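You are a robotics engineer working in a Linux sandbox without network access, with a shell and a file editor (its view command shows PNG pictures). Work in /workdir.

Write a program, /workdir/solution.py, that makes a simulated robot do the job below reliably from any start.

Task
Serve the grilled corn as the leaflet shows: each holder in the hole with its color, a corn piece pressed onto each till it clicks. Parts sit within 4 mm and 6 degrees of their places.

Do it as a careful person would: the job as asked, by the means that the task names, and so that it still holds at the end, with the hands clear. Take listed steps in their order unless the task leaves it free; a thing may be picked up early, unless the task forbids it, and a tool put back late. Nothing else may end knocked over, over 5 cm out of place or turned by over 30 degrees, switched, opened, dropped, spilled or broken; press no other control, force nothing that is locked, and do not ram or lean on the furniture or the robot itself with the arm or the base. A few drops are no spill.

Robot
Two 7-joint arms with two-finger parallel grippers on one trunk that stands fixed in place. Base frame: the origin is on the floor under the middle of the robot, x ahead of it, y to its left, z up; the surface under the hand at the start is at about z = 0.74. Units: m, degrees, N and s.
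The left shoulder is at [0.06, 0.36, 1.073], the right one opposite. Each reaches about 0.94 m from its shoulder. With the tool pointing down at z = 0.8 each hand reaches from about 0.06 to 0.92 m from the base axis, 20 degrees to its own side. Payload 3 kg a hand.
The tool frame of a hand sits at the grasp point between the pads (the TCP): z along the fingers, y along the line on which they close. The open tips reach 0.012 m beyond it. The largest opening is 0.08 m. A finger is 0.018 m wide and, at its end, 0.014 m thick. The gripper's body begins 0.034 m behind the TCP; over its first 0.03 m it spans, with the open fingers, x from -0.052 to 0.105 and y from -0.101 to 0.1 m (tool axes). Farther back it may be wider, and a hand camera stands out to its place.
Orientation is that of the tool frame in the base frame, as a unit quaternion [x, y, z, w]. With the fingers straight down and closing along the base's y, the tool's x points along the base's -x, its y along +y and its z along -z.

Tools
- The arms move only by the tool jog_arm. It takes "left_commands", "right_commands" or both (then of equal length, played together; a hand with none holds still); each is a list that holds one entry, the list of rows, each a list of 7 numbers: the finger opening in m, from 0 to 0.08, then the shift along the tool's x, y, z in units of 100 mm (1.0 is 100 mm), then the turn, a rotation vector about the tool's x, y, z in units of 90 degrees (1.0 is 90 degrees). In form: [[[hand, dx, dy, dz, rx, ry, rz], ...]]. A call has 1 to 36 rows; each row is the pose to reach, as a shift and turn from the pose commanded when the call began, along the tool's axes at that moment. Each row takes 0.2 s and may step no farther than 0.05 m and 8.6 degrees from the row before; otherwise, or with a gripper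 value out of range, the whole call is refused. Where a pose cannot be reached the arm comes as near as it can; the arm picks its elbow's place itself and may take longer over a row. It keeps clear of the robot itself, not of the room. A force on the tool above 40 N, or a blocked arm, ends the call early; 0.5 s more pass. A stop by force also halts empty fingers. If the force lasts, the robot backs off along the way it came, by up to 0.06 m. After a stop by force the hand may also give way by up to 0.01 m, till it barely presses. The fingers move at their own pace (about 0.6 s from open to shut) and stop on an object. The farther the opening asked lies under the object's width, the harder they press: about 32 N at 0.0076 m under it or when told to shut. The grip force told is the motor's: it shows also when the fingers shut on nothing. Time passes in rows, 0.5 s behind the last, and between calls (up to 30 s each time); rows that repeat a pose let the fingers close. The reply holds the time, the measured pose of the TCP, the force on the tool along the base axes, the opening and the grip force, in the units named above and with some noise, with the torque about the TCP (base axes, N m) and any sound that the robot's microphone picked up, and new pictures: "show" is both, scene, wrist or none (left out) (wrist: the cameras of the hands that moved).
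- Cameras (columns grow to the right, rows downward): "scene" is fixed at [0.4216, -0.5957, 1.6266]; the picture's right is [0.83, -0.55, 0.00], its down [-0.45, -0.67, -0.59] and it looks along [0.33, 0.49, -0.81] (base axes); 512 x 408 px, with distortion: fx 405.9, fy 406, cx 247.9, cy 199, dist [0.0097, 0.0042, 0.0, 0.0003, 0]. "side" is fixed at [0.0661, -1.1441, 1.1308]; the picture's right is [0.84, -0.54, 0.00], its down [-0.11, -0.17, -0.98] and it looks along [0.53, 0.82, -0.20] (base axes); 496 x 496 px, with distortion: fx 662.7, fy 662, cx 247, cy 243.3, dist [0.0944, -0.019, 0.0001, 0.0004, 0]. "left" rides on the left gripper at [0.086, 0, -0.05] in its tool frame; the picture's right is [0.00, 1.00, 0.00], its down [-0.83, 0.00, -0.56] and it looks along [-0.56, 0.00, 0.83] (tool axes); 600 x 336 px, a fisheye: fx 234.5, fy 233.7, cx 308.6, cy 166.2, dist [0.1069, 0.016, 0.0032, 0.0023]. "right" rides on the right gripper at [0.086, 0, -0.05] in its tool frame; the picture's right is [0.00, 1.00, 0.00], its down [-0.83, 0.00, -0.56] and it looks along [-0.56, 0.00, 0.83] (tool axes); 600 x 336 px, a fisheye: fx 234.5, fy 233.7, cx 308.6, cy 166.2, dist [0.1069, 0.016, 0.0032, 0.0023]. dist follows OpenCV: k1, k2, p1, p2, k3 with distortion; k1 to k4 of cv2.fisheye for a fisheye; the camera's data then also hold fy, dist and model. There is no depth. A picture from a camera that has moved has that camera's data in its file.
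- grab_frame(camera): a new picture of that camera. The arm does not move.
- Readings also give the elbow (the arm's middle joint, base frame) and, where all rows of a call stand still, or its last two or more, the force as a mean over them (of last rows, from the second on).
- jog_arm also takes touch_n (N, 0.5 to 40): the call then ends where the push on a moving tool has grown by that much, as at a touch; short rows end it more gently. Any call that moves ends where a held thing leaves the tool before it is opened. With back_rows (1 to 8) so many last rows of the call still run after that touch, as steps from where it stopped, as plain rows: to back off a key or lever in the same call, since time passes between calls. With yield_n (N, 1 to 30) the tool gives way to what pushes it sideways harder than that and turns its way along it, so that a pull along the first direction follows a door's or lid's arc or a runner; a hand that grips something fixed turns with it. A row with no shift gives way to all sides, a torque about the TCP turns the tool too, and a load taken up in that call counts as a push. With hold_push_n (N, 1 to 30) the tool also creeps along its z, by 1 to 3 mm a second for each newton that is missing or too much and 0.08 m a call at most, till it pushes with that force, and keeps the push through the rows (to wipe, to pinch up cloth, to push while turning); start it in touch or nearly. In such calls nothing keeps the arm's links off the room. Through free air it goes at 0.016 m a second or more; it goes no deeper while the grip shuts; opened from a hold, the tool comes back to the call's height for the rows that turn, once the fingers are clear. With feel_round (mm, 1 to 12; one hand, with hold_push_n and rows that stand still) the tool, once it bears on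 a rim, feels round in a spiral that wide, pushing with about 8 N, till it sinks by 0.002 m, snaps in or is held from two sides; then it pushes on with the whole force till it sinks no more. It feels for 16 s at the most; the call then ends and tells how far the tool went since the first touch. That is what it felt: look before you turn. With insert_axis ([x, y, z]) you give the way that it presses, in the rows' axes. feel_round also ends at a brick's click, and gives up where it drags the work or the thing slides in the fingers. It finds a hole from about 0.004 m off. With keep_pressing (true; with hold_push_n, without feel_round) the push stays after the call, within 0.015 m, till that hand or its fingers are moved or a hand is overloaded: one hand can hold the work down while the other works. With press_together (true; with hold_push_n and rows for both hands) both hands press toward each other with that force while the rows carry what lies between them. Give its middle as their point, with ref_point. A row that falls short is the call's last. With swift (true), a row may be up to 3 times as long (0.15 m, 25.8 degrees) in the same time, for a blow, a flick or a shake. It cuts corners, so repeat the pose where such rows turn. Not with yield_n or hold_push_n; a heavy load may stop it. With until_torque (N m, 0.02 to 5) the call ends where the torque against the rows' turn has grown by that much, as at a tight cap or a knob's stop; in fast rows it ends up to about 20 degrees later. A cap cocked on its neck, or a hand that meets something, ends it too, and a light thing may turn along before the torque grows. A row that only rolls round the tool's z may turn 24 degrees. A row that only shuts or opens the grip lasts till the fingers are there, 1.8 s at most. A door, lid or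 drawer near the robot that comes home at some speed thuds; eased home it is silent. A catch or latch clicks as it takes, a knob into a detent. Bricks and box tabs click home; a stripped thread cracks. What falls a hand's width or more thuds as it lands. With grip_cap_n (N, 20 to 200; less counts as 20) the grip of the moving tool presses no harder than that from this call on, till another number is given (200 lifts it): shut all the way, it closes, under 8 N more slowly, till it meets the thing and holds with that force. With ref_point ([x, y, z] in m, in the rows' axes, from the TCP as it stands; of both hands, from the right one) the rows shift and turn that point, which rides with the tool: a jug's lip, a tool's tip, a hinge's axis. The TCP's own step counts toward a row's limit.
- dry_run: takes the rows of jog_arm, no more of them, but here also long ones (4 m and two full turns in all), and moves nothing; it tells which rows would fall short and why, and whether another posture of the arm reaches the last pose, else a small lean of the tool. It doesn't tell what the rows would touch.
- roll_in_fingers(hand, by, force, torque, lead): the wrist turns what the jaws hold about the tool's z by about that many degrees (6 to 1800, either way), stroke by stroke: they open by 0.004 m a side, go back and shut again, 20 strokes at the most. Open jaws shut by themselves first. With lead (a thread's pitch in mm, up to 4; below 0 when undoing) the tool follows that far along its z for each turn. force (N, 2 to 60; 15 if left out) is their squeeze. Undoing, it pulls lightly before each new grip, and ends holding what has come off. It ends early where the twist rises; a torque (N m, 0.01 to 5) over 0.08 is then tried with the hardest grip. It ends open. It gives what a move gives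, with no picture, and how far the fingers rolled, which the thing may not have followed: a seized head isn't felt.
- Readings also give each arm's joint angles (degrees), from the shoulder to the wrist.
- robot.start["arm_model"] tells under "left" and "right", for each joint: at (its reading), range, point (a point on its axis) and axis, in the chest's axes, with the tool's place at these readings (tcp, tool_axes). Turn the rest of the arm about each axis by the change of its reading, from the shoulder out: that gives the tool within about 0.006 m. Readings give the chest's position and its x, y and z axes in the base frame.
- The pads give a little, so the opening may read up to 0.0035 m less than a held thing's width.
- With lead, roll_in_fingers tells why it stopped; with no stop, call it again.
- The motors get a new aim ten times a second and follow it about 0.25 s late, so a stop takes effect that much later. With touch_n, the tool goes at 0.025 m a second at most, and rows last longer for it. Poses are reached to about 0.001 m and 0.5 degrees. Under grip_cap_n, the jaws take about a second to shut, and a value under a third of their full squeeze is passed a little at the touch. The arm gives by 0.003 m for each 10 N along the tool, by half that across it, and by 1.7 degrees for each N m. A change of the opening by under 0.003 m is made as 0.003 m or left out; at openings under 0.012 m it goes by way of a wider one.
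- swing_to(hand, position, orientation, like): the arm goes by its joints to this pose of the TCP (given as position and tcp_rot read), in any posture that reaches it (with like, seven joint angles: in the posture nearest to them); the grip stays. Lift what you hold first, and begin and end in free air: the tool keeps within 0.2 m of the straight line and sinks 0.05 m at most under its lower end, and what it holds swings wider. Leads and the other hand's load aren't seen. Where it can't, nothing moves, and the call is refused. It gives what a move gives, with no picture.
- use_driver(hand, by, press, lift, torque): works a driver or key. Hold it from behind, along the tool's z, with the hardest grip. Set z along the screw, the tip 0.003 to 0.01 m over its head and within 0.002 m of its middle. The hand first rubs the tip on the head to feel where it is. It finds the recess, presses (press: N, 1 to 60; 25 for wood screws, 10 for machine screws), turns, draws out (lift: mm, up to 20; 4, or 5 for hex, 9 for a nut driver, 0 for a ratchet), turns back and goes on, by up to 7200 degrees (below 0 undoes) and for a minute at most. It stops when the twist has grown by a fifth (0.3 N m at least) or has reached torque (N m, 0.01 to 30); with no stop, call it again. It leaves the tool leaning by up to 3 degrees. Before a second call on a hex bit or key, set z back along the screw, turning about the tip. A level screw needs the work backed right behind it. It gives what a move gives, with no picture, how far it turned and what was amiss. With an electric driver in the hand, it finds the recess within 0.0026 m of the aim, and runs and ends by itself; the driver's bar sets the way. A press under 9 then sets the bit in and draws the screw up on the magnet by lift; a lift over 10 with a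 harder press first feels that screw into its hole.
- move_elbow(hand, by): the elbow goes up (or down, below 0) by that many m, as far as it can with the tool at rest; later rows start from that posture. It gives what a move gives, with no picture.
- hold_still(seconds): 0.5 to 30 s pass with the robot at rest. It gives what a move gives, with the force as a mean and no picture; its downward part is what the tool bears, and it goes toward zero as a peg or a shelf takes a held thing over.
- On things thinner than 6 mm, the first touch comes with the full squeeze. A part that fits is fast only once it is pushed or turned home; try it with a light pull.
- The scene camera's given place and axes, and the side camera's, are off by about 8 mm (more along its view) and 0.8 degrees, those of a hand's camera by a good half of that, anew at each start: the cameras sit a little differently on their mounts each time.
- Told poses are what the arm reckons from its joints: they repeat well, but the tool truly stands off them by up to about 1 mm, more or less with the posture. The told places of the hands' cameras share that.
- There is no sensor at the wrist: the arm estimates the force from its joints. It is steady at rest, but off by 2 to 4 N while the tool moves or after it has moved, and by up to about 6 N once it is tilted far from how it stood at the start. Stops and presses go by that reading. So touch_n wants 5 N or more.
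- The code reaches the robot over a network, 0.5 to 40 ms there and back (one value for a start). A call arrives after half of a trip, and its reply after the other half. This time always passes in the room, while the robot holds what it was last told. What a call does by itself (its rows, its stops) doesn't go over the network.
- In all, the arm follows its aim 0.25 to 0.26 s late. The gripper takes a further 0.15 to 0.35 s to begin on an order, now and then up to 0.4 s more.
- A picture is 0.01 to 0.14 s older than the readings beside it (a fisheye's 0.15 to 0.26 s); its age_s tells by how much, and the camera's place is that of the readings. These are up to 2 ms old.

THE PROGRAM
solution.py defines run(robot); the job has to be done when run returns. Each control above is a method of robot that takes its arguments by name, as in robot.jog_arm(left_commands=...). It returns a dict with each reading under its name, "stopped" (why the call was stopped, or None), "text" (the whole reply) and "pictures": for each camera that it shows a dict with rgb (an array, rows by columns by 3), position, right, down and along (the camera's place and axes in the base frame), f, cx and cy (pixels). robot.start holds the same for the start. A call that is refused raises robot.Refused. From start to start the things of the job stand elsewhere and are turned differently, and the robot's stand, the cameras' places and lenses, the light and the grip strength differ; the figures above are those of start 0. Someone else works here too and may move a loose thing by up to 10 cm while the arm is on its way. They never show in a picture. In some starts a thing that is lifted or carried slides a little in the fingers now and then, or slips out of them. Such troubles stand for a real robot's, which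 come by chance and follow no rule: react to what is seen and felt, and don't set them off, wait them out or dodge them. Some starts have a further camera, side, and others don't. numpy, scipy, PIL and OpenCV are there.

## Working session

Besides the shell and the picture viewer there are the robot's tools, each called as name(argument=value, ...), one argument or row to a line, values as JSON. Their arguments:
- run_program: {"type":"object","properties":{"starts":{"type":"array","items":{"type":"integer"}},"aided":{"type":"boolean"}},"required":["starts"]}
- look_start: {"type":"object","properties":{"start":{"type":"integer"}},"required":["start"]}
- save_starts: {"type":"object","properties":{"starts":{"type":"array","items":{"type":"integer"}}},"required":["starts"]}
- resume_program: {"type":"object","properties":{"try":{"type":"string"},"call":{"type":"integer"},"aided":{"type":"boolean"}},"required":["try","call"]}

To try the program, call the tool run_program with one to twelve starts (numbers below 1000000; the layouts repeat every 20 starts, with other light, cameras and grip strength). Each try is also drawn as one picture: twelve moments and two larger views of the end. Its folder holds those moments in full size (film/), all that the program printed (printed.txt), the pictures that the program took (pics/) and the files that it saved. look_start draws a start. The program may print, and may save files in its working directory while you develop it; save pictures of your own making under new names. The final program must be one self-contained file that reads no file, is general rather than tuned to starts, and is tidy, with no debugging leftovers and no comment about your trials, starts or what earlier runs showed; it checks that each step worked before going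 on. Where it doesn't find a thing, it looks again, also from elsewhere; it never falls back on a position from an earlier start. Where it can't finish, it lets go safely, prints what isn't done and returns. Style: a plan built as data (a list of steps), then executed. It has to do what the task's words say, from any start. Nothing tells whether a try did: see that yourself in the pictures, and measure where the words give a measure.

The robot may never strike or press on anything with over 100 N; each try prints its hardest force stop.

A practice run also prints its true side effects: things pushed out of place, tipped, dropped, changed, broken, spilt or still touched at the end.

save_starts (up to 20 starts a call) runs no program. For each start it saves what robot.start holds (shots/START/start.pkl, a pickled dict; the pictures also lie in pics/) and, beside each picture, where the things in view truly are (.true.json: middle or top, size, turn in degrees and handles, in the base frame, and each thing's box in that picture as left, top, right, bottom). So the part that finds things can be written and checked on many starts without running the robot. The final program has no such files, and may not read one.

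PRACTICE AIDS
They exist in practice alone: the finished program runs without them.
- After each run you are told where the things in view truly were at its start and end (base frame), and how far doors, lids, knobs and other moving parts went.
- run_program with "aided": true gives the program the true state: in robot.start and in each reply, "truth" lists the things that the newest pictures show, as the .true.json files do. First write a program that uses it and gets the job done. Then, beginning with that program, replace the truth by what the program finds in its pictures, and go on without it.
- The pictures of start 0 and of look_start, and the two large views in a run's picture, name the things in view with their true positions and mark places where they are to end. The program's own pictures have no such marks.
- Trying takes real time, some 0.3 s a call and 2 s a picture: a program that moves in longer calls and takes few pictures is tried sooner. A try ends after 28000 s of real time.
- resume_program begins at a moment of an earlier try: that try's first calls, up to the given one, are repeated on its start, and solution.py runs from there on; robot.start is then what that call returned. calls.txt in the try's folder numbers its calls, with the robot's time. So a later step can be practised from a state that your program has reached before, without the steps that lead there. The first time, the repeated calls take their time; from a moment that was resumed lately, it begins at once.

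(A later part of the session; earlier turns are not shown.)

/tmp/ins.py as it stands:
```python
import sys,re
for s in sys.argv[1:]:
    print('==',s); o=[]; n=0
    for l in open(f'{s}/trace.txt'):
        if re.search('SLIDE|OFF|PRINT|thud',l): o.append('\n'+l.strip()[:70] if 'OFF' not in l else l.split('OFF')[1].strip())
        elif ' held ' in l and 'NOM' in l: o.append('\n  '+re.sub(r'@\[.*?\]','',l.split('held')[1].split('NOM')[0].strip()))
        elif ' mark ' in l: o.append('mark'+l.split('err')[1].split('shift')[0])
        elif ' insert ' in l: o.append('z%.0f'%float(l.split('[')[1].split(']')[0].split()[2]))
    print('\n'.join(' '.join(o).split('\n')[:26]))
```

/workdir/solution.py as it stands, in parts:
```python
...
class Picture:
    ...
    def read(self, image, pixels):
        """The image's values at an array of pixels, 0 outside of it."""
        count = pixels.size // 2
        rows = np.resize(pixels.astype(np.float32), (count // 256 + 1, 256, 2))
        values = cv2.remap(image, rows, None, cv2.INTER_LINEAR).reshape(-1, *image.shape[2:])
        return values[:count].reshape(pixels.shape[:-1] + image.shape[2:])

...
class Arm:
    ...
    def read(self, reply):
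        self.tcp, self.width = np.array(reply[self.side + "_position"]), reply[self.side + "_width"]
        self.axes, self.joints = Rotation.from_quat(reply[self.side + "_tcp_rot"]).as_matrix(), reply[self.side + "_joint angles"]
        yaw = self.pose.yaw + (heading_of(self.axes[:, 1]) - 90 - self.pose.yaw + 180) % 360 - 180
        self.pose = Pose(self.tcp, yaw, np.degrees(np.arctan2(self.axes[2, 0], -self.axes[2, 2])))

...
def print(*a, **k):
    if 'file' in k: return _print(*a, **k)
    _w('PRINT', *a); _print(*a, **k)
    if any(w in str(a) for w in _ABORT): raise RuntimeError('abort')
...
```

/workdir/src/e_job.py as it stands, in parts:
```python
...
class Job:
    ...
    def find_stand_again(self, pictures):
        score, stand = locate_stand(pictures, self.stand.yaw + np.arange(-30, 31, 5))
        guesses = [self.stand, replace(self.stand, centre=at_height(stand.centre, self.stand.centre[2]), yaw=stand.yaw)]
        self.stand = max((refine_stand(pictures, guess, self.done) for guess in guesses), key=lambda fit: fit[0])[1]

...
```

```bash
cd /workdir/runs; python3 /tmp/ins.py 024_* | cut -c1-170; grep -E "rim|feel" 024_*/trace.txt | cut -c1-150; sed -n 1,80p ../dev/drophook.py
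```

```text
== 024_start0

  green sc 0.97 err [1.6 1.  0.9] tilt 0/0 dfoot [ 0.5  0.  -0.6] dlean -0.5 
  green sc 0.97 err [2.2 0.2 0.7] tilt 0/0 dfoot [-0.2  0.7 -0.3] dlean 0.0 [-1.3  1.9  0. ] mark [2.2 0.9 0.5]  z-0 
  white sc 0.55 err [2.  0.4 0.1] tilt 0/0 dfoot [-0.1  0.5 -0.8] dlean -0.1 
  white sc 0.91 err [2.  0.  0.2] tilt 0/0 dfoot [ 0.5  1.  -0.4] dlean -0.4 [1.  1.8 0. ] mark [2.8 0.4 0.5]  z-0 
  purple sc 0.96 err [1.5 0.8 1.1] tilt 0/0 dfoot [ 0.1  0.2 -0.8] dlean -0.1 
  purple sc 0.94 err [2.  1.1 0.6] tilt 0/0 dfoot [-0.5  0.8 -0.5] dlean 0.3 [-0.   1.6  0. ] mark [1.3 1.  0.5]  z0 
222 #122    !! SLIDE on the way 12 
  red sc 0.82 err [2.4 0.2 0.8] tilt 0/0 dfoot [-0.   0.8 11.6] dlean -0.0 [-1.5  1.1  0. ] mark [ 3.  -0.5  0.5]  z1 
259 #146    !! SLIDE on the way 16 
  blue sc 0.78 err [2.9 0.1 0.2] tilt 0/0 dfoot [-0.   1.  16.8] dlean 0.0 [ 0.2 -1.6  0. ] mark [2.3 0.3 0.5]  z-1 
285 #163 PRINT 5 holders in
== 024_start12

  red sc 0.94 err [-0.4 -1.3  0.4] tilt 0/0 dfoot [-0.2 -1.  -0.5] dlean 0.0 
  red sc 0.92 err [-0.4 -1.5  1.1] tilt 0/0 dfoot [-0.7 -1.2 -1.1] dlean 0.3 [0.9 1.4 0. ] mark [-0.6 -1.9  0. ]  z2 
150 #74    !! SLIDE on the way 21 
  white sc 0.90 err [-0.3 -0.4  1. ] tilt 0/0 dfoot [ 0.  -0.6 19.6] dlean -0.0 [-0.1  2.3  0. ] mark [-0.4 -1.2  0. ]  z1 
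  blue sc 0.94 err [-0.4 -1.3  0.3] tilt 1/0 dfoot [ 0.1 -0.9 -0.3] dlean -0.1 
  blue sc 0.94 err [-1.  -1.3 -0.3] tilt 0/0 dfoot [-0.2 -0.8 -0.3] dlean 0.1 [-1.6  1.1  0. ] mark [-0.6 -1.   0. ]  z-0 
221 #121    !! SLIDE on the way 15 
  green sc 0.84 err [-1.3 -0.3  1.4] tilt 0/0 dfoot [-0.1 -1.  12.8] dlean 0.1 [-1.3 -1.4  0. ] mark [ 0.2 -0.8  0. ]  z1 
  purple sc 0.94 err [-0.5 -0.9  0.5] tilt 0/0 dfoot [ 0.1 -0.7 -0.6] dlean -0.1 
  purple sc 0.96 err [-0.7 -0.2  1.2] tilt 0/1 dfoot [-1.1 -0.5 -1.3] dlean 0.6 [1.  2.1 0. ] mark [ 0.1 -0.4  0. ]  z1 
284 #161 PRINT 5 holders in
== 024_start15

  white sc 0.93 err [-1.2 -0.7  0.8] tilt 0/0 dfoot [ 0.4 -0.9 -0.6] dlean -0.2 
  white sc 0.83 err [-0.2  0.3  0.5] tilt 0/0 dfoot [ 0.  -0.5 -0.7] dlean -0.1 [0.8 2.1 0. ] mark [-0.4 -0.2  0.2]  z1 
156 #76    !! SLIDE on the way 18 
  green sc 0.86 err [-1.1 -0.   1.2] tilt 0/0 dfoot [ 0.1 -0.3 16.2] dlean 0.0 [-1.5  0.3  0. ] mark [-0.4 -0.5  0.2]  z1 
191 #99    !! SLIDE on the way 19 
  red sc 0.80 err [-0.6 -0.6  0. ] tilt 0/0 dfoot [-0.2 -0.5 18.5] dlean 0.1 [-2.  -0.1  0. ] mark [-0.6  0.1  0.2]  z0 
227 #122    !! SLIDE on the way 20 
  purple sc 0.81 err [-1.  -0.6  0.5] tilt 0/0 dfoot [-0.1 -0.6 18.8] dlean 0.0 [2.3 0.1 0. ] mark [ 0.2 -0.4  0.2]  z0 
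268 #145    !! SLIDE on the way 13 
  blue sc 0.84 err [-0.6 -0.6  1.2] tilt 0/0 dfoot [ 0.1 -0.6 12.2] dlean -0.0 [-1.8  0.3  0. ] mark [-0.2 -0.1  0.2]  z1 
294 #162 PRINT 5 holders in
== 024_start6

117 #49    !! SLIDE on the way 21 
  white sc 0.89 err [-0.6 -1.5  1.4] tilt 0/0 dfoot [ 0.1 -1.2 19.9] dlean -0.0 [2.1 1.  0. ] mark [-0.5 -1.4 -0.1]  z1 
  red sc 0.97 err [-0.2 -1.   0.5] tilt 0/0 dfoot [ 0.8 -0.1 -0.8] dlean -0.5 
  red sc 0.95 err [ 0.2 -0.6  0.8] tilt 0/0 dfoot [-0.3 -1.  -0.7] dlean 0.1 [1.9 1.5 0. ] mark [-0.6 -0.6 -0.1]  z1 
197 #96    !! SLIDE on the way 14 
  green sc 0.84 err [-0.8  0.   1.8] tilt 0/0 dfoot [-0.1 -0.7 11.7] dlean 0.1 [ 2.  -1.3  0. ] mark [ 0.7 -1.4 -0.1]  z2 
  blue sc 0.97 err [-0.4 -1.2  0.6] tilt 0/1 dfoot [ 0.4 -0.4 -0.5] dlean -0.3 
  blue sc 0.97 err [ 0.1 -0.5  0.6] tilt 0/0 dfoot [-0.1 -0.6 -0.1] dlean 0.1 [-1.2 -2.   0. ] mark [ 0.1 -0.8 -0.1]  z0 
274 #145    !! SLIDE on the way 20 
  purple sc 0.81 err [-0.4 -0.9  1.1] tilt 0/0 dfoot [-0.2 -0.1 19.3] dlean 0.0 [ 2.1 -0.4  0. ] mark [ 1.2 -1.  -0.1]  z0 
311 #162 PRINT 5 holders in
024_start12/trace.txt:  197 #108   rim <<run_path>.Arm object at 0x7f1a9e189be0> Pose(tcp=array([ 0.6, -0. ,  0.8]), yaw=np.float64(-36.92387380456576
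024_start12/trace.txt:  205 #109   feel [ 1.7 -3.  -0.1] [-0.1, -0.4, 0.3] ()
024_start12/trace.txt:  236 #132   rim <<run_path>.Arm object at 0x7f1a9e189be0> Pose(tcp=array([0.6, 0. , 0.9]), yaw=np.float64(-34.128379126470776),
024_start12/trace.txt:  243 #133   feel [2.  1.8 1.4] [0.9, -0.9, 0.7] ()
024_start15/trace.txt:  242 #133   rim <<run_path>.Arm object at 0x7fa3d5789be0> Pose(tcp=array([0.7, 0.1, 0.9]), yaw=np.float64(-21.091729269591195),
024_start15/trace.txt:  254 #134   feel [-3.6 -2.3  0.1] [0.5, 0.8, 0.0] ()
024_start6/trace.txt:  133 #60   rim <<run_path>.Arm object at 0x7f8b6058dbe0> Pose(tcp=array([ 0.6, -0.1,  0.9]), yaw=np.float64(-37.08170652895374),
024_start6/trace.txt:  142 #61   feel [-2.2 -2.9  0.8] [0.3, 0.8, 2.1] ()
024_start6/trace.txt:  175 #84   rim <<run_path>.Arm object at 0x7f8b6058dbe0> Pose(tcp=array([ 0.6, -0.1,  0.8]), yaw=np.float64(-13.376045300404158)
024_start6/trace.txt:  180 #85   feel [-1.1 -1.6  1. ] [0.3, 2.0, 1.2] ()
024_start6/trace.txt:  212 #107   rim <<run_path>.Arm object at 0x7f8b6058dbe0> Pose(tcp=array([0.6, 0. , 0.9]), yaw=np.float64(-27.971774745747823), 
024_start6/trace.txt:  221 #108   feel [-0.6  3.1  2.1] [-0.4, 1.4, 3.0] ()
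024_start6/trace.txt:  252 #131   rim <<run_path>.Arm object at 0x7f8b6058dbe0> Pose(tcp=array([ 0.6, -0. ,  0.8]), yaw=np.float64(-19.598524743366), 
024_start6/trace.txt:  257 #132   feel [2.2 0.3 0.4] [0.7, -0.3, 2.1] ()
024_start6/trace.txt:  289 #156   rim <<run_path>.Arm object at 0x7f8b6058dbe0> Pose(tcp=array([0.6, 0.1, 0.9]), yaw=np.float64(-24.216657103800063), 
024_start6/trace.txt:  303 #157   feel [-1.5  2.9  0.3] [2.0, -0.1, 1.9] ()

_deliver = Job.deliver; _D = {}
def _dd(self):
    if 'rng' not in _D:
        _D['rng'] = rng = np.random.default_rng(int(self.arms[0].robot.start["left_position"][0] * 1e4) + int(self.arms[0].robot.start["pictures"]["left"]["rgb"].sum()) % 1000)
        _D['n'] = Counter()
        _D['at'] = {(CORN, int(rng.integers(0, 2))), (CORN, int(rng.integers(3, 5))), (CORN, int(rng.integers(6, 8)))}
        if rng.random() < 0.6: _D['at'].add((HOLDER, int(rng.integers(0, 5))))
    rng, shape = _D['rng'], self.load.part.shape; _D['n'][shape] += 1
    if (shape, _D['n'][shape] - 1) in _D['at']:
        load = self.load; arm = load.arm
        if rng.random() < 0.4:
            arm.move(arm.pose.raised(rng.uniform(0.01, 0.08)))
        else:
            z = 0.955 if load.part.shape is HOLDER else 0.98
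            arm.move(arm.pose.at_height(z))
            arm.move(arm.pose.towards(load.place.at_height(z), rng.uniform(0.0, 0.9)))
        _w('   !! DROP', load.part.colour, arm.tcp * 1000)
        arm.fingers(0.06 if load.part.shape is HOLDER else 0.08)
        raise Slip('dropped')
    return _deliver(self)
_dd.__name__ = 'deliver'; Job.deliver = _dd
```

```bash
cd /workdir; sed -i 's/        score, stand = locate_stand(pictures, self.stand.yaw + np.arange(-30, 31, 5))/        stand = locate_stand(pictures, self.stand.yaw + np.arange(-30, 31, 5))[1]/' src/e_job.py; python3 dev/final.py; python3 -m py_compile solution.py
cat > dev/chk.py <<'E'
# judges pasted/true end states is done by hand; this lists printed lines of a batch
import sys,glob
for d in sorted(glob.glob(f'/workdir/runs/{sys.argv[1]}_*')):
    print(d.split('/')[-1], open(d+'/printed.txt').read().strip().replace('\n',' | ')[:400])
E
ls runs/024_start0
```

```text
unused in shut_on {'axes', 'part', 'tcp'}
1549 lines; longest 139
calls.txt
film
film.png
joints.txt
log.pkl
pics
printed.txt
solution.py
trace.txt
```

run_program(
  starts=[100,101,102,103,104,105,106,107,108,109,110,111],
)

```text
start 100: the program ran to its end; ended at 581 s after 340 calls; force stops 0; side effects: none; picture: runs/025_start100/film.png
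truly, at the start (base frame, m): corn stand middle [0.703, -0.05, 0.763], turned 55.0 degrees; red corn holder middle [0.649, 0.355, 0.801], turned -88.0 degrees; white corn holder middle [0.774, 0.241, 0.801], turned -88.0 degrees; blue corn holder middle [0.654, 0.235, 0.801], turned -88.0 degrees; green corn holder middle [0.769, 0.36, 0.801], turned -88.0 degrees; purple corn holder middle [0.711, 0.298, 0.801], turned -88.0 degrees; grilled corn piece middle [0.784, -0.324, 0.78], turned 90.0 degrees; grilled corn piece middle [0.784, -0.456, 0.78], turned 90.0 degrees; grilled corn piece middle [0.718, -0.39, 0.78], turned 90.0 degrees; grilled corn piece middle [0.652, -0.324, 0.78], turned 90.0 degrees; grilled corn piece middle [0.523, -0.376, 0.764], turned 70.0 degrees; black prep tray middle [0.711, 0.298, 0.752], turned -88.0 degrees
truly, at the end (base frame, m): corn stand middle [0.703, -0.05, 0.763], turned 55.0 degrees; red corn holder middle [0.614, -0.135, 0.812], turned -128.0 degrees; white corn holder middle [0.69, -0.113, 0.812], turned -100.0 degrees; blue corn holder middle [0.683, -0.036, 0.812], turned -107.0 degrees; green corn holder middle [0.758, -0.015, 0.812], turned -146.0 degrees; purple corn holder middle [0.751, 0.063, 0.812], turned -105.0 degrees; grilled corn piece middle [0.751, 0.063, 0.865], turned 104.0 degrees; grilled corn piece middle [0.69, -0.113, 0.865], turned 150.0 degrees; grilled corn piece middle [0.683, -0.036, 0.865], turned 120.0 degrees; grilled corn piece middle [0.758, -0.015, 0.865], turned 143.0 degrees; grilled corn piece middle [0.614, -0.135, 0.865], turned -99.0 degrees
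fetch: the part slid in the fingers and was put back
The corn is served.

start 101: the program ran to its end; ended at 549 s after 317 calls; force stops 0; side effects: none; picture: runs/025_start101/film.png
truly, at the start (base frame, m): corn stand middle [0.631, 0.002, 0.763], turned 169.0 degrees; red corn holder middle [0.622, 0.44, 0.801], turned -98.0 degrees; white corn holder middle [0.723, 0.304, 0.801], turned -98.0 degrees; blue corn holder middle [0.604, 0.321, 0.801], turned -98.0 degrees; green corn holder middle [0.74, 0.422, 0.801], turned -98.0 degrees; purple corn holder middle [0.672, 0.372, 0.801], turned -98.0 degrees; grilled corn piece middle [0.739, -0.197, 0.78], turned 87.0 degrees; grilled corn piece middle [0.731, -0.329, 0.78], turned 87.0 degrees; grilled corn piece middle [0.669, -0.259, 0.78], turned 87.0 degrees; grilled corn piece middle [0.607, -0.19, 0.78], turned 87.0 degrees; grilled corn piece middle [0.593, -0.34, 0.768], turned 145.0 degrees; black prep tray middle [0.672, 0.372, 0.752], turned -98.0 degrees; brown prep tray middle [0.669, -0.259, 0.745], turned -93.0 degrees; corn leaflet middle [0.913, 0.08, 0.873], turned -90.0 degrees
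truly, at the end (base frame, m): corn stand middle [0.631, 0.002, 0.763], turned 169.0 degrees; red corn holder middle [0.744, -0.045, 0.812], turned -137.0 degrees; white corn holder middle [0.694, 0.015, 0.812], turned -123.0 degrees; blue corn holder middle [0.626, -0.023, 0.812], turned -129.0 degrees; green corn holder middle [0.576, 0.038, 0.812], turned -136.0 degrees; purple corn holder middle [0.509, -0.001, 0.812], turned -122.0 degrees; grilled corn piece middle [0.744, -0.045, 0.865], turned 99.0 degrees; grilled corn piece middle [0.576, 0.038, 0.865], turned 76.0 degrees; grilled corn piece middle [0.626, -0.023, 0.865], turned 107.0 degrees; grilled corn piece middle [0.694, 0.015, 0.865], turned 103.0 degrees; grilled corn piece middle [0.509, 0.0, 0.865], turned 163.0 degrees; napkin middle [0.626, -0.534, 0.757], its own corners [[0.604, -0.535, 0.74], [0.558, -0.607, 0.741], [0.653, -0.536, 0.741], [0.661, -0.41, 0.743]], 23% lying open; black prep tray middle [0.672, 0.371, 0.752], turned -98.0 degrees
The corn is served.

start 102: the program ran to its end; ended at 585 s after 345 calls; force stops 0; side effects: none; picture: runs/025_start102/film.png
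truly, at the start (base frame, m): corn stand middle [0.619, -0.008, 0.763], turned -169.0 degrees; red corn holder middle [0.616, 0.4, 0.801], turned -92.0 degrees; white corn holder middle [0.732, 0.276, 0.801], turned -92.0 degrees; blue corn holder middle [0.612, 0.28, 0.801], turned -92.0 degrees; green corn holder middle [0.736, 0.396, 0.801], turned -92.0 degrees; purple corn holder middle [0.674, 0.338, 0.801], turned -92.0 degrees; grilled corn piece middle [0.739, -0.243, 0.78], turned 84.0 degrees; grilled corn piece middle [0.725, -0.374, 0.78], turned 84.0 degrees; grilled corn piece middle [0.666, -0.302, 0.78], turned 84.0 degrees; grilled corn piece middle [0.608, -0.229, 0.78], turned 84.0 degrees; grilled corn piece middle [0.608, -0.373, 0.768], turned -60.0 degrees; black prep tray middle [0.674, 0.338, 0.752], turned -92.0 degrees; brown prep tray middle [0.666, -0.302, 0.745], turned -96.0 degrees; corn leaflet middle [0.913, -0.02, 0.873], turned -90.0 degrees
truly, at the end (base frame, m): corn stand middle [0.619, -0.008, 0.763], turned -169.0 degrees; red corn holder middle [0.742, -0.009, 0.812], turned -125.0 degrees; white corn holder middle [0.673, 0.028, 0.812], turned -111.0 degrees; blue corn holder middle [0.624, -0.033, 0.812], turned -89.0 degrees; green corn holder middle [0.555, 0.006, 0.812], turned -101.0 degrees; purple corn holder middle [0.506, -0.055, 0.812], turned -133.0 degrees; grilled corn piece middle [0.742, -0.009, 0.865], turned 102.0 degrees; grilled corn piece middle [0.555, 0.006, 0.865], turned 106.0 degrees; grilled corn piece middle [0.624, -0.033, 0.865], turned 108.0 degrees; grilled corn piece middle [0.673, 0.028, 0.865], turned 103.0 degrees; grilled corn piece middle [0.506, -0.055, 0.865], turned -101.0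 degrees; napkin middle [0.626, -0.634, 0.757], its own corners [[0.604, -0.635, 0.74], [0.559, -0.707, 0.741], [0.653, -0.636, 0.741], [0.661, -0.51, 0.743]], 23% lying open
fetch: the part slid in the fingers and was put back
The corn is served.

start 103: the program ran to its end; ended at 647 s after 366 calls; force stops 0; side effects: none; picture: runs/025_start103/film.png
truly, at the start (base frame, m): corn stand middle [0.623, 0.031, 0.763], turned 77.0 degrees; red corn holder middle [0.569, 0.4, 0.801], turned -76.0 degrees; white corn holder middle [0.714, 0.313, 0.801], turned -76.0 degrees; blue corn holder middle [0.598, 0.284, 0.801], turned -76.0 degrees; green corn holder middle [0.685, 0.43, 0.801], turned -76.0 degrees; purple corn holder middle [0.641, 0.357, 0.801], turned -76.0 degrees; grilled corn piece middle [0.745, -0.23, 0.78], turned 88.0 degrees; grilled corn piece middle [0.741, -0.362, 0.78], turned 88.0 degrees; grilled corn piece middle [0.677, -0.294, 0.78], turned 88.0 degrees; grilled corn piece middle [0.613, -0.225, 0.78], turned 88.0 degrees; grilled corn piece middle [0.459, -0.244, 0.764], turned 163.0 degrees; brown prep tray middle [0.677, -0.294, 0.745], turned -92.0 degrees; black prep tray middle [0.641, 0.357, 0.752], turned -76.0 degrees; napkin middle [0.626, -0.584, 0.757], its own corners [[0.604, -0.585, 0.74], [0.559, -0.657, 0.741], [0.653, -0.586, 0.741], [0.661, -0.46, 0.743]], 23% lying open
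truly, at the end (base frame, m): corn stand middle [0.623, 0.031, 0.763], turned 77.0 degrees; red corn holder middle [0.572, -0.081, 0.812], turned -106.0 degrees; white corn holder middle [0.635, -0.033, 0.812], turned -107.0 degrees; blue corn holder middle [0.599, 0.037, 0.812], turned -99.0 degrees; green corn holder middle [0.661, 0.084, 0.812], turned -107.0 degrees; purple corn holder middle [0.626, 0.154, 0.812], turned -96.0 degrees; grilled corn piece middle [0.661, 0.084, 0.865], turned 143.0 degrees; grilled corn piece middle [0.635, -0.033, 0.865], turned 163.0 degrees; grilled corn piece middle [0.599, 0.037, 0.865], turned 118.0 degrees; grilled corn piece middle [0.626, 0.154, 0.865], turned 131.0 degrees; grilled corn piece middle [0.572, -0.081, 0.865], turned -28.0 degrees; napkin middle [0.626, -0.584, 0.757], its own corners [[0.604, -0.585, 0.74], [0.559, -0.657, 0.741], [0.653, -0.586, 0.741], [0.661, -0.46, 0.743]], 23% lying open; black prep tray middle [0.641, 0.358, 0.752], turned -76.0 degrees
fetch: the corn part is no longer where it was
The corn is served.

start 104: the program ran to its end; ended at 874 s after 469 calls; force stops 1, the hardest at 40 N; side effects: none; picture: runs/025_start104/film.png
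truly, at the start (base frame, m): corn stand middle [0.681, -0.203, 0.763], turned 15.0 degrees; red corn holder middle [0.643, 0.272, 0.801], turned -79.0 degrees; white corn holder middle [0.784, 0.177, 0.801], turned -79.0 degrees; blue corn holder middle [0.666, 0.154, 0.801], turned -79.0 degrees; green corn holder middle [0.761, 0.295, 0.801], turned -79.0 degrees; purple corn holder middle [0.713, 0.225, 0.801], turned -79.0 degrees; grilled corn piece middle [0.784, -0.374, 0.78], turned 90.0 degrees; grilled corn piece middle [0.784, -0.506, 0.78], turned 90.0 degrees; grilled corn piece middle [0.718, -0.44, 0.78], turned 90.0 degrees; grilled corn piece middle [0.652, -0.374, 0.78], turned 90.0 degrees; grilled corn piece middle [0.522, -0.505, 0.764], turned 55.0 degrees; black prep tray middle [0.713, 0.225, 0.752], turned -79.0 degrees; brown prep tray middle [0.718, -0.44, 0.745], turned -90.0 degrees; corn leaflet middle [0.964, -0.131, 0.873], turned -90.0 degrees
truly, at the end (base frame, m): corn stand middle [0.681, -0.203, 0.763], turned 15.0 degrees; red corn holder middle [0.558, -0.21, 0.812], turned -119.0 degrees; white corn holder middle [0.63, -0.242, 0.812], turned -111.0 degrees; blue corn holder middle [0.674, -0.178, 0.812], turned -103.0 degrees; green corn holder middle [0.474, -0.205, 0.769], turned -98.0 degrees; purple corn holder middle [0.79, -0.147, 0.812], turned -132.0 degrees; grilled corn piece middle [0.79, -0.147, 0.865], turned 107.0 degrees; grilled corn piece middle [0.558, -0.21, 0.865], turned 119.0 degrees; grilled corn piece middle [0.63, -0.242, 0.865], turned 109.0 degrees; grilled corn piece middle [0.674, -0.178, 0.865], turned 108.0 degrees; grilled corn piece middle [0.522, -0.505, 0.764], turned 55.0 degrees
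fetch: the part did not come to rest
deliver: the holder did not go into the hole
put back: the holder did not go into the hole
put back: the holder did not go into the hole
put back: the holder did not go into the hole
put back: the holder did not go into the hole
put back: the holder did not go into the hole
put back: the holder did not go into the hole
fetch: no green part is in sight
Not done: the green holder is not in its hole; no corn piece is on the green holder

start 105: the program ran to its end; ended at 554 s after 326 calls; force stops 0; side effects: none; picture: runs/025_start105/film.png
truly, at the start (base frame, m): corn stand middle [0.7, 0.026, 0.763], turned 144.0 degrees; red corn holder middle [0.718, 0.414, 0.801], turned -102.0 degrees; white corn holder middle [0.811, 0.272, 0.801], turned -102.0 degrees; blue corn holder middle [0.693, 0.297, 0.801], turned -102.0 degrees; green corn holder middle [0.835, 0.39, 0.801], turned -102.0 degrees; purple corn holder middle [0.764, 0.343, 0.801], turned -102.0 degrees; grilled corn piece middle [0.823, -0.202, 0.78], turned 94.0 degrees; grilled corn piece middle [0.832, -0.333, 0.78], turned 94.0 degrees; grilled corn piece middle [0.762, -0.272, 0.78], turned 94.0 degrees; grilled corn piece middle [0.692, -0.21, 0.78], turned 94.0 degrees; grilled corn piece middle [0.719, -0.348, 0.768], turned 78.0 degrees; brown prep tray middle [0.762, -0.272, 0.745], turned -86.0 degrees; napkin middle [0.726, -0.584, 0.757], its own corners [[0.704, -0.585, 0.74], [0.659, -0.657, 0.741], [0.753, -0.586, 0.741], [0.761, -0.46, 0.743]], 23% lying open
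truly, at the end (base frame, m): corn stand middle [0.7, 0.026, 0.763], turned 144.0 degrees; red corn holder middle [0.783, -0.065, 0.812], turned -107.0 degrees; white corn holder middle [0.764, 0.011, 0.812], turned -122.0 degrees; blue corn holder middle [0.686, 0.006, 0.812], turned -126.0 degrees; green corn holder middle [0.666, 0.081, 0.812], turned -129.0 degrees; purple corn holder middle [0.589, 0.076, 0.812], turned -128.0 degrees; grilled corn piece middle [0.764, 0.011, 0.865], turned 95.0 degrees; grilled corn piece middle [0.686, 0.006, 0.865], turned 62.0 degrees; grilled corn piece middle [0.666, 0.081, 0.865], turned 106.0 degrees; grilled corn piece middle [0.783, -0.065, 0.865], turned 147.0 degrees; grilled corn piece middle [0.589, 0.076, 0.865], turned -134.0 degrees; napkin middle [0.726, -0.584, 0.757], its own corners [[0.704, -0.585, 0.74], [0.659, -0.657, 0.741], [0.753, -0.586, 0.741], [0.761, -0.46, 0.743]], 23% lying open
The corn is served.

start 106: the program ran to its end; ended at 551 s after 329 calls; force stops 0; side effects: none; picture: runs/025_start106/film.png
truly, at the start (base frame, m): corn stand middle [0.61, -0.005, 0.763], turned 83.0 degrees; red corn holder middle [0.579, 0.347, 0.801], turned -85.0 degrees; white corn holder middle [0.709, 0.238, 0.801], turned -85.0 degrees; blue corn holder middle [0.59, 0.227, 0.801], turned -85.0 degrees; green corn holder middle [0.698, 0.358, 0.801], turned -85.0 degrees; purple corn holder middle [0.644, 0.293, 0.801], turned -85.0 degrees; grilled corn piece middle [0.702, -0.249, 0.78], turned 98.0 degrees; grilled corn piece middle [0.721, -0.379, 0.78], turned 98.0 degrees; grilled corn piece middle [0.646, -0.323, 0.78], turned 98.0 degrees; grilled corn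 piece middle [0.572, -0.268, 0.78], turned 98.0 degrees; grilled corn piece middle [0.613, -0.4, 0.768], turned 54.0 degrees; brown prep tray middle [0.646, -0.323, 0.745], turned -82.0 degrees; black prep tray middle [0.644, 0.293, 0.752], turned -85.0 degrees; corn leaflet middle [0.911, -0.003, 0.873], turned -91.0 degrees
truly, at the end (base frame, m): corn stand middle [0.61, -0.005, 0.763], turned 83.0 degrees; red corn holder middle [0.57, -0.121, 0.812], turned -97.0 degrees; white corn holder middle [0.627, -0.068, 0.812], turned -111.0 degrees; blue corn holder middle [0.585, -0.002, 0.812], turned -90.0 degrees; green corn holder middle [0.643, 0.051, 0.812], turned -113.0 degrees; purple corn holder middle [0.601, 0.117, 0.812], turned -103.0 degrees; grilled corn piece middle [0.601, 0.117, 0.865], turned 130.0 degrees; grilled corn piece middle [0.585, -0.002, 0.865], turned 180.0 degrees; grilled corn piece middle [0.627, -0.068, 0.865], turned -163.0 degrees; grilled corn piece middle [0.643, 0.051, 0.865], turned 79.0 degrees; grilled corn piece middle [0.57, -0.121, 0.865], turned -94.0 degrees; napkin middle [0.626, -0.634, 0.757], its own corners [[0.604, -0.635, 0.74], [0.558, -0.707, 0.741], [0.653, -0.636, 0.741], [0.661, -0.51, 0.743]], 23% lying open
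The corn is served.

start 107: the program ran to its end; ended at 636 s after 365 calls; force stops 0; side effects: none; picture: runs/025_start107/film.png
truly, at the start (base frame, m): corn stand middle [0.606, -0.098, 0.763], turned -168.0 degrees; red corn holder middle [0.598, 0.306, 0.801], turned -88.0 degrees; white corn holder middle [0.722, 0.19, 0.801], turned -88.0 degrees; blue corn holder middle [0.602, 0.186, 0.801], turned -88.0 degrees; green corn holder middle [0.718, 0.31, 0.801], turned -88.0 degrees; purple corn holder middle [0.66, 0.248, 0.801], turned -88.0 degrees; grilled corn piece middle [0.737, -0.291, 0.78], turned 87.0 degrees; grilled corn piece middle [0.731, -0.423, 0.78], turned 87.0 degrees; grilled corn piece middle [0.669, -0.354, 0.78], turned 87.0 degrees; grilled corn piece middle [0.606, -0.285, 0.78], turned 87.0 degrees; grilled corn piece middle [0.575, -0.396, 0.768], turned 72.0 degrees; brown prep tray middle [0.669, -0.354, 0.745], turned -93.0 degrees; black prep tray middle [0.66, 0.248, 0.752], turned -88.0 degrees
truly, at the end (base frame, m): corn stand middle [0.606, -0.098, 0.763], turned -168.0 degrees; red corn holder middle [0.728, -0.098, 0.812], turned -116.0 degrees; white corn holder middle [0.659, -0.062, 0.812], turned -111.0 degrees; blue corn holder middle [0.611, -0.122, 0.812], turned -111.0 degrees; green corn holder middle [0.542, -0.086, 0.812], turned -157.0 degrees; purple corn holder middle [0.493, -0.147, 0.812], turned -127.0 degrees; grilled corn piece middle [0.728, -0.098, 0.865], turned 102.0 degrees; grilled corn piece middle [0.542, -0.086, 0.865], turned 108.0 degrees; grilled corn piece middle [0.611, -0.122, 0.865], turned 110.0 degrees; grilled corn piece middle [0.659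, -0.062, 0.865], turned 89.0 degrees; grilled corn piece middle [0.493, -0.147, 0.865], turned -85.0 degrees
fetch: the fingers closed to 0.0218 m on the blue part
The corn is served.

start 108: the program ran to its end; ended at 512 s after 303 calls; force stops 0; side effects: none; picture: runs/025_start108/film.png
truly, at the start (base frame, m): corn stand middle [0.622, -0.021, 0.763], turned 106.0 degrees; red corn holder middle [0.607, 0.375, 0.801], turned -94.0 degrees; white corn holder middle [0.718, 0.246, 0.801], turned -94.0 degrees; blue corn holder middle [0.599, 0.255, 0.801], turned -94.0 degrees; green corn holder middle [0.727, 0.366, 0.801], turned -94.0 degrees; purple corn holder middle [0.663, 0.31, 0.801], turned -94.0 degrees; grilled corn piece middle [0.734, -0.274, 0.78], turned 90.0 degrees; grilled corn piece middle [0.734, -0.406, 0.78], turned 90.0 degrees; grilled corn piece middle [0.668, -0.34, 0.78], turned 90.0 degrees; grilled corn piece middle [0.602, -0.274, 0.78], turned 90.0 degrees; grilled corn piece middle [0.493, -0.334, 0.764], turned -100.0 degrees; black prep tray middle [0.663, 0.31, 0.752], turned -94.0 degrees; brown prep tray middle [0.668, -0.34, 0.745], turned -90.0 degrees; corn leaflet middle [0.908, -0.078, 0.873], turned -91.0 degrees
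truly, at the end (base frame, m): corn stand middle [0.622, -0.021, 0.763], turned 106.0 degrees; red corn holder middle [0.631, -0.144, 0.812], turned -137.0 degrees; white corn holder middle [0.663, -0.072, 0.812], turned -134.0 degrees; blue corn holder middle [0.598, -0.028, 0.812], turned -119.0 degrees; green corn holder middle [0.629, 0.043, 0.812], turned -152.0 degrees; purple corn holder middle [0.566, 0.087, 0.812], turned -118.0 degrees; grilled corn piece middle [0.566, 0.087, 0.865], turned 94.0 degrees; grilled corn piece middle [0.598, -0.028, 0.865], turned 110.0 degrees; grilled corn piece middle [0.663, -0.072, 0.865], turned 129.0 degrees; grilled corn piece middle [0.629, 0.043, 0.865], turned 117.0 degrees; grilled corn piece middle [0.631, -0.144, 0.865], turned 36.0 degrees; napkin middle [0.626, -0.634, 0.757], its own corners [[0.604, -0.635, 0.74], [0.559, -0.707, 0.741], [0.653, -0.636, 0.741], [0.661, -0.51, 0.743]], 23% lying open
truly, parts that move: pink mailer front wall turns from 90 (shut) to 0 (open) degrees: 0 at the start, 0 to 0 on the way, 0 at the end; pink mailer right front ear turns from 90 (shut) to 0 (open) degrees: -0 at the start, -0 to -0 on the way, -0 at the end; pink mailer left front ear turns from 90 (shut) to 0 (open) degrees: -0 at the start, -0 to -0 on the way, -0 at the end
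The corn is served.

start 109: the program ran to its end; ended at 608 s after 345 calls; force stops 0; side effects: none; picture: runs/025_start109/film.png
truly, at the start (base frame, m): corn stand middle [0.649, -0.123, 0.763], turned -133.0 degrees; red corn holder middle [0.654, 0.255, 0.801], turned -83.0 degrees; white corn holder middle [0.788, 0.151, 0.801], turned -83.0 degrees; blue corn holder middle [0.669, 0.136, 0.801], turned -83.0 degrees; green corn holder middle [0.773, 0.27, 0.801], turned -83.0 degrees; purple corn holder middle [0.721, 0.203, 0.801], turned -83.0 degrees; grilled corn piece middle [0.758, -0.365, 0.78], turned 91.0 degrees; grilled corn piece middle [0.76, -0.497, 0.78], turned 91.0 degrees; grilled corn piece middle [0.693, -0.432, 0.78], turned 91.0 degrees; grilled corn piece middle [0.626, -0.367, 0.78], turned 91.0 degrees; grilled corn piece middle [0.623, -0.46, 0.768], turned -59.0 degrees; brown prep tray middle [0.693, -0.432, 0.745], turned -89.0 degrees
truly, at the end (base frame, m): corn stand middle [0.649, -0.123, 0.763], turned -133.0 degrees; red corn holder middle [0.75, -0.053, 0.812], turned -104.0 degrees; white corn holder middle [0.672, -0.062, 0.812], turned -102.0 degrees; blue corn holder middle [0.668, -0.14, 0.812], turned -102.0 degrees; green corn holder middle [0.589, -0.149, 0.812], turned -121.0 degrees; purple corn holder middle [0.585, -0.228, 0.812], turned -116.0 degrees; grilled corn piece middle [0.75, -0.053, 0.865], turned 118.0 degrees; grilled corn piece middle [0.589, -0.149, 0.865], turned 124.0 degrees; grilled corn piece middle [0.668, -0.14, 0.865], turned 133.0 degrees; grilled corn piece middle [0.672, -0.062, 0.865], turned 162.0 degrees; grilled corn piece middle [0.585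, -0.227, 0.865], turned -93.0 degrees
truly, parts that move: pink mailer front wall turns from 90 (shut) to 0 (open) degrees: 0 at the start, 0 to 0 on the way, 0 at the end; pink mailer left front ear turns from 90 (shut) to 0 (open) degrees: -0 at the start, -0 to -0 on the way, -0 at the end; pink mailer right front ear turns from 90 (shut) to 0 (open) degrees: -0 at the start, -0 to -0 on the way, -0 at the end
fetch: the part slipped out of the fingers
The corn is served.

start 110: the program ran to its end; ended at 570 s after 329 calls; force stops 0; side effects: none; picture: runs/025_start110/film.png
truly, at the start (base frame, m): corn stand middle [0.698, 0.02, 0.763], turned 98.0 degrees; red corn holder middle [0.603, 0.43, 0.801], turned -85.0 degrees; white corn holder middle [0.734, 0.321, 0.801], turned -85.0 degrees; blue corn holder middle [0.614, 0.31, 0.801], turned -85.0 degrees; green corn holder middle [0.723, 0.44, 0.801], turned -85.0 degrees; purple corn holder middle [0.669, 0.375, 0.801], turned -85.0 degrees; grilled corn piece middle [0.735, -0.245, 0.78], turned 87.0 degrees; grilled corn piece middle [0.727, -0.377, 0.78], turned 87.0 degrees; grilled corn piece middle [0.665, -0.307, 0.78], turned 87.0 degrees; grilled corn piece middle [0.603, -0.237, 0.78], turned 87.0 degrees; grilled corn piece middle [0.482, -0.233, 0.764], turned 139.0 degrees; black prep tray middle [0.669, 0.375, 0.752], turned -85.0 degrees; brown prep tray middle [0.665, -0.307, 0.745], turned -93.0 degrees; corn leaflet middle [0.908, 0.05, 0.873], turned -92.0 degrees
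truly, at the end (base frame, m): corn stand middle [0.698, 0.021, 0.763], turned 98.0 degrees; red corn holder middle [0.689, -0.102, 0.812], turned -129.0 degrees; white corn holder middle [0.731, -0.035, 0.812], turned -82.0 degrees; blue corn holder middle [0.673, 0.017, 0.812], turned -79.0 degrees; green corn holder middle [0.714, 0.083, 0.812], turned -120.0 degrees; purple corn holder middle [0.657, 0.136, 0.812], turned -106.0 degrees; grilled corn piece middle [0.714, 0.083, 0.865], turned 96.0 degrees; grilled corn piece middle [0.673, 0.017, 0.865], turned 180.0 degrees; grilled corn piece middle [0.731, -0.035, 0.865], turned 122.0 degrees; grilled corn piece middle [0.657, 0.136, 0.865], turned 83.0 degrees; grilled corn piece middle [0.689, -0.102, 0.865], turned -170.0 degrees; napkin middle [0.626, -0.584, 0.757], its own corners [[0.604, -0.585, 0.74], [0.558, -0.657, 0.741], [0.653, -0.586, 0.741], [0.661, -0.46, 0.743]], 23% lying open; black prep tray middle [0.669, 0.375, 0.752], turned -85.0 degrees
deliver: the part slipped out of the fingers
The corn is served.

start 111: the program ran to its end; ended at 698 s after 392 calls; force stops 0; side effects: none; picture: runs/025_start111/film.png
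truly, at the start (base frame, m): corn stand middle [0.65, -0.009, 0.763], turned 16.0 degrees; red corn holder middle [0.646, 0.337, 0.801], turned -93.0 degrees; white corn holder middle [0.76, 0.212, 0.801], turned -93.0 degrees; blue corn holder middle [0.64, 0.217, 0.801], turned -93.0 degrees; green corn holder middle [0.765, 0.332, 0.801], turned -93.0 degrees; purple corn holder middle [0.703, 0.274, 0.801], turned -93.0 degrees; grilled corn piece middle [0.793, -0.274, 0.78], turned 88.0 degrees; grilled corn piece middle [0.79, -0.405, 0.78], turned 88.0 degrees; grilled corn piece middle [0.725, -0.338, 0.78], turned 88.0 degrees; grilled corn piece middle [0.661, -0.27, 0.78], turned 88.0 degrees; grilled corn piece middle [0.489, -0.387, 0.764], turned 95.0 degrees; brown prep tray middle [0.725, -0.338, 0.745], turned -92.0 degrees; black prep tray middle [0.703, 0.274, 0.752], turned -93.0 degrees
truly, at the end (base frame, m): corn stand middle [0.65, -0.009, 0.763], turned 16.0 degrees; red corn holder middle [0.528, -0.018, 0.812], turned -129.0 degrees; white corn holder middle [0.599, -0.049, 0.812], turned -148.0 degrees; blue corn holder middle [0.643, 0.016, 0.812], turned -109.0 degrees; green corn holder middle [0.714, -0.016, 0.812], turned -90.0 degrees; purple corn holder middle [0.758, 0.049, 0.812], turned -108.0 degrees; grilled corn piece middle [0.758, 0.049, 0.865], turned 97.0 degrees; grilled corn piece middle [0.599, -0.049, 0.865], turned 122.0 degrees; grilled corn piece middle [0.643, 0.016, 0.865], turned 76.0 degrees; grilled corn piece middle [0.714, -0.016, 0.865], turned 107.0 degrees; grilled corn piece middle [0.528, -0.018, 0.865], turned -180.0 degrees; napkin middle [0.676, -0.634, 0.757], its own corners [[0.654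, -0.635, 0.74], [0.609, -0.707, 0.741], [0.703, -0.636, 0.741], [0.711, -0.51, 0.743]], 23% lying open
fetch: the corn part is not between the fingers
fetch: the part slipped out of the fingers
The corn is served.
```

```bash
cd /workdir; cp solution.py dev/solution_025.py; ls runs/025_start104 runs/025_start104/pics | head -120 | tr '\n' ' '; grep -n -E "stop|heard|touch" runs/025_start104/calls.txt | head -5; sed -n 60,135p runs/025_start104/calls.txt | cut -c1-170
```

```text
runs/025_start104: calls.txt film film.png pics printed.txt solution.py  runs/025_start104/pics: 000_left.json 000_left.png 000_right.json 000_right.png 000_scene.json 000_scene.png 000_side.json 000_side.png 006_left.json 006_left.png 008_left.json 008_left.png 012_left.json 012_left.png 015_left.json 015_left.png 018_left.json 018_left.png 021_left.json 021_left.png 023_left.json 023_left.png 026_left.json 026_left.png 033_right.json 033_right.png 036_right.json 036_right.png 038_right.json 038_right.png 041_right.json 041_right.png 043_right.json 043_right.png 046_right.json 046_right.png 048_right.json 048_right.png 051_right.json 051_right.png 058_left.json 058_left.png 061_left.json 061_left.png 065_left.json 065_left.png 071_left.json 071_left.png 088_right.json 088_right.png 092_right.json 092_right.png 095_right.json 095_right.png 101_right.json 101_right.png 103_right.json 103_right.png 108_right.json 108_right.png 120_right.json 120_right.png 122_right.json 122_right.png 126_right.json 126_right.png 137_right.json 137_right.png 139_right.json 139_right.png 143_right.json 143_right.png 154_right.json 154_right.png 156_right.json 156_right.png 159_right.json 159_right.png 170_right.json 170_right.png 172_right.json 172_right.png 176_right.json 176_right.png 186_right.json 186_right.png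 189_right.json 189_right.png 192_right.json 192_right.png 203_right.json 203_right.png 223_left.json 223_left.png 227_left.json 227_left.png 230_left.json 230_left.png 235_left.json 235_left.png 251_right.json 251_right.png 255_right.json 255_right.png 258_right.json 258_right.png 261_right.json 261_right.png 270_right.json 270_right.png 276_left.json 60 133.7 s jog_arm
61 134.5 s jog_arm
62 138.0 s jog_arm
63 140.1 s jog_arm
64 141.3 s jog_arm
65 142.4 s jog_arm
66 144.8 s jog_arm
67 145.9 s jog_arm
68 151.3 s jog_arm
69 154.7 s jog_arm
70 155.4 s jog_arm
71 156.3 s jog_arm
72 159.4 s jog_arm
73 160.2 s jog_arm
74 161.6 s jog_arm
75 162.6 s jog_arm
76 163.3 s jog_arm
77 168.4 s jog_arm
78 170.1 s jog_arm
79 171.3 s swing_to
80 173.4 s jog_arm
81 174.2 s jog_arm
82 177.2 s jog_arm
83 177.9 s jog_arm
84 180.7 s swing_to
85 182.9 s jog_arm
86 183.7 s jog_arm
87 184.4 s jog_arm
88 186.4 s jog_arm
89 188.8 s jog_arm
90 189.5 s jog_arm
91 190.3 s jog_arm
92 191.1 s jog_arm
93 194.6 s jog_arm
94 211.8 s jog_arm
95 213.3 s jog_arm
96 215.2 s jog_arm
97 216.0 s jog_arm
98 219.0 s jog_arm
99 219.7 s jog_arm
100 223.3 s jog_arm
101 224.2 s jog_arm
102 225.0 s jog_arm
103 227.3 s jog_arm
104 228.1 s jog_arm
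105 228.8 s jog_arm
106 229.5 s jog_arm
107 230.3 s jog_arm
108 234.2 s jog_arm
109 251.3 s jog_arm
110 252.9 s jog_arm
111 255.0 s jog_arm
112 255.8 s jog_arm
113 258.8 s jog_arm
114 259.5 s jog_arm
115 263.9 s jog_arm
116 265.0 s jog_arm
117 265.7 s jog_arm
118 268.0 s jog_arm
119 268.7 s jog_arm
120 269.4 s jog_arm
121 270.2 s jog_arm
122 270.9 s jog_arm
123 274.7 s jog_arm
124 275.7 s jog_arm
125 277.2 s jog_arm
126 279.4 s jog_arm
127 280.1 s jog_arm
128 283.1 s jog_arm
129 283.9 s jog_arm
130 288.2 s jog_arm
131 289.1 s jog_arm
132 289.9 s jog_arm
133 291.9 s jog_arm
134 292.6 s jog_arm
135 293.4 s jog_arm
```

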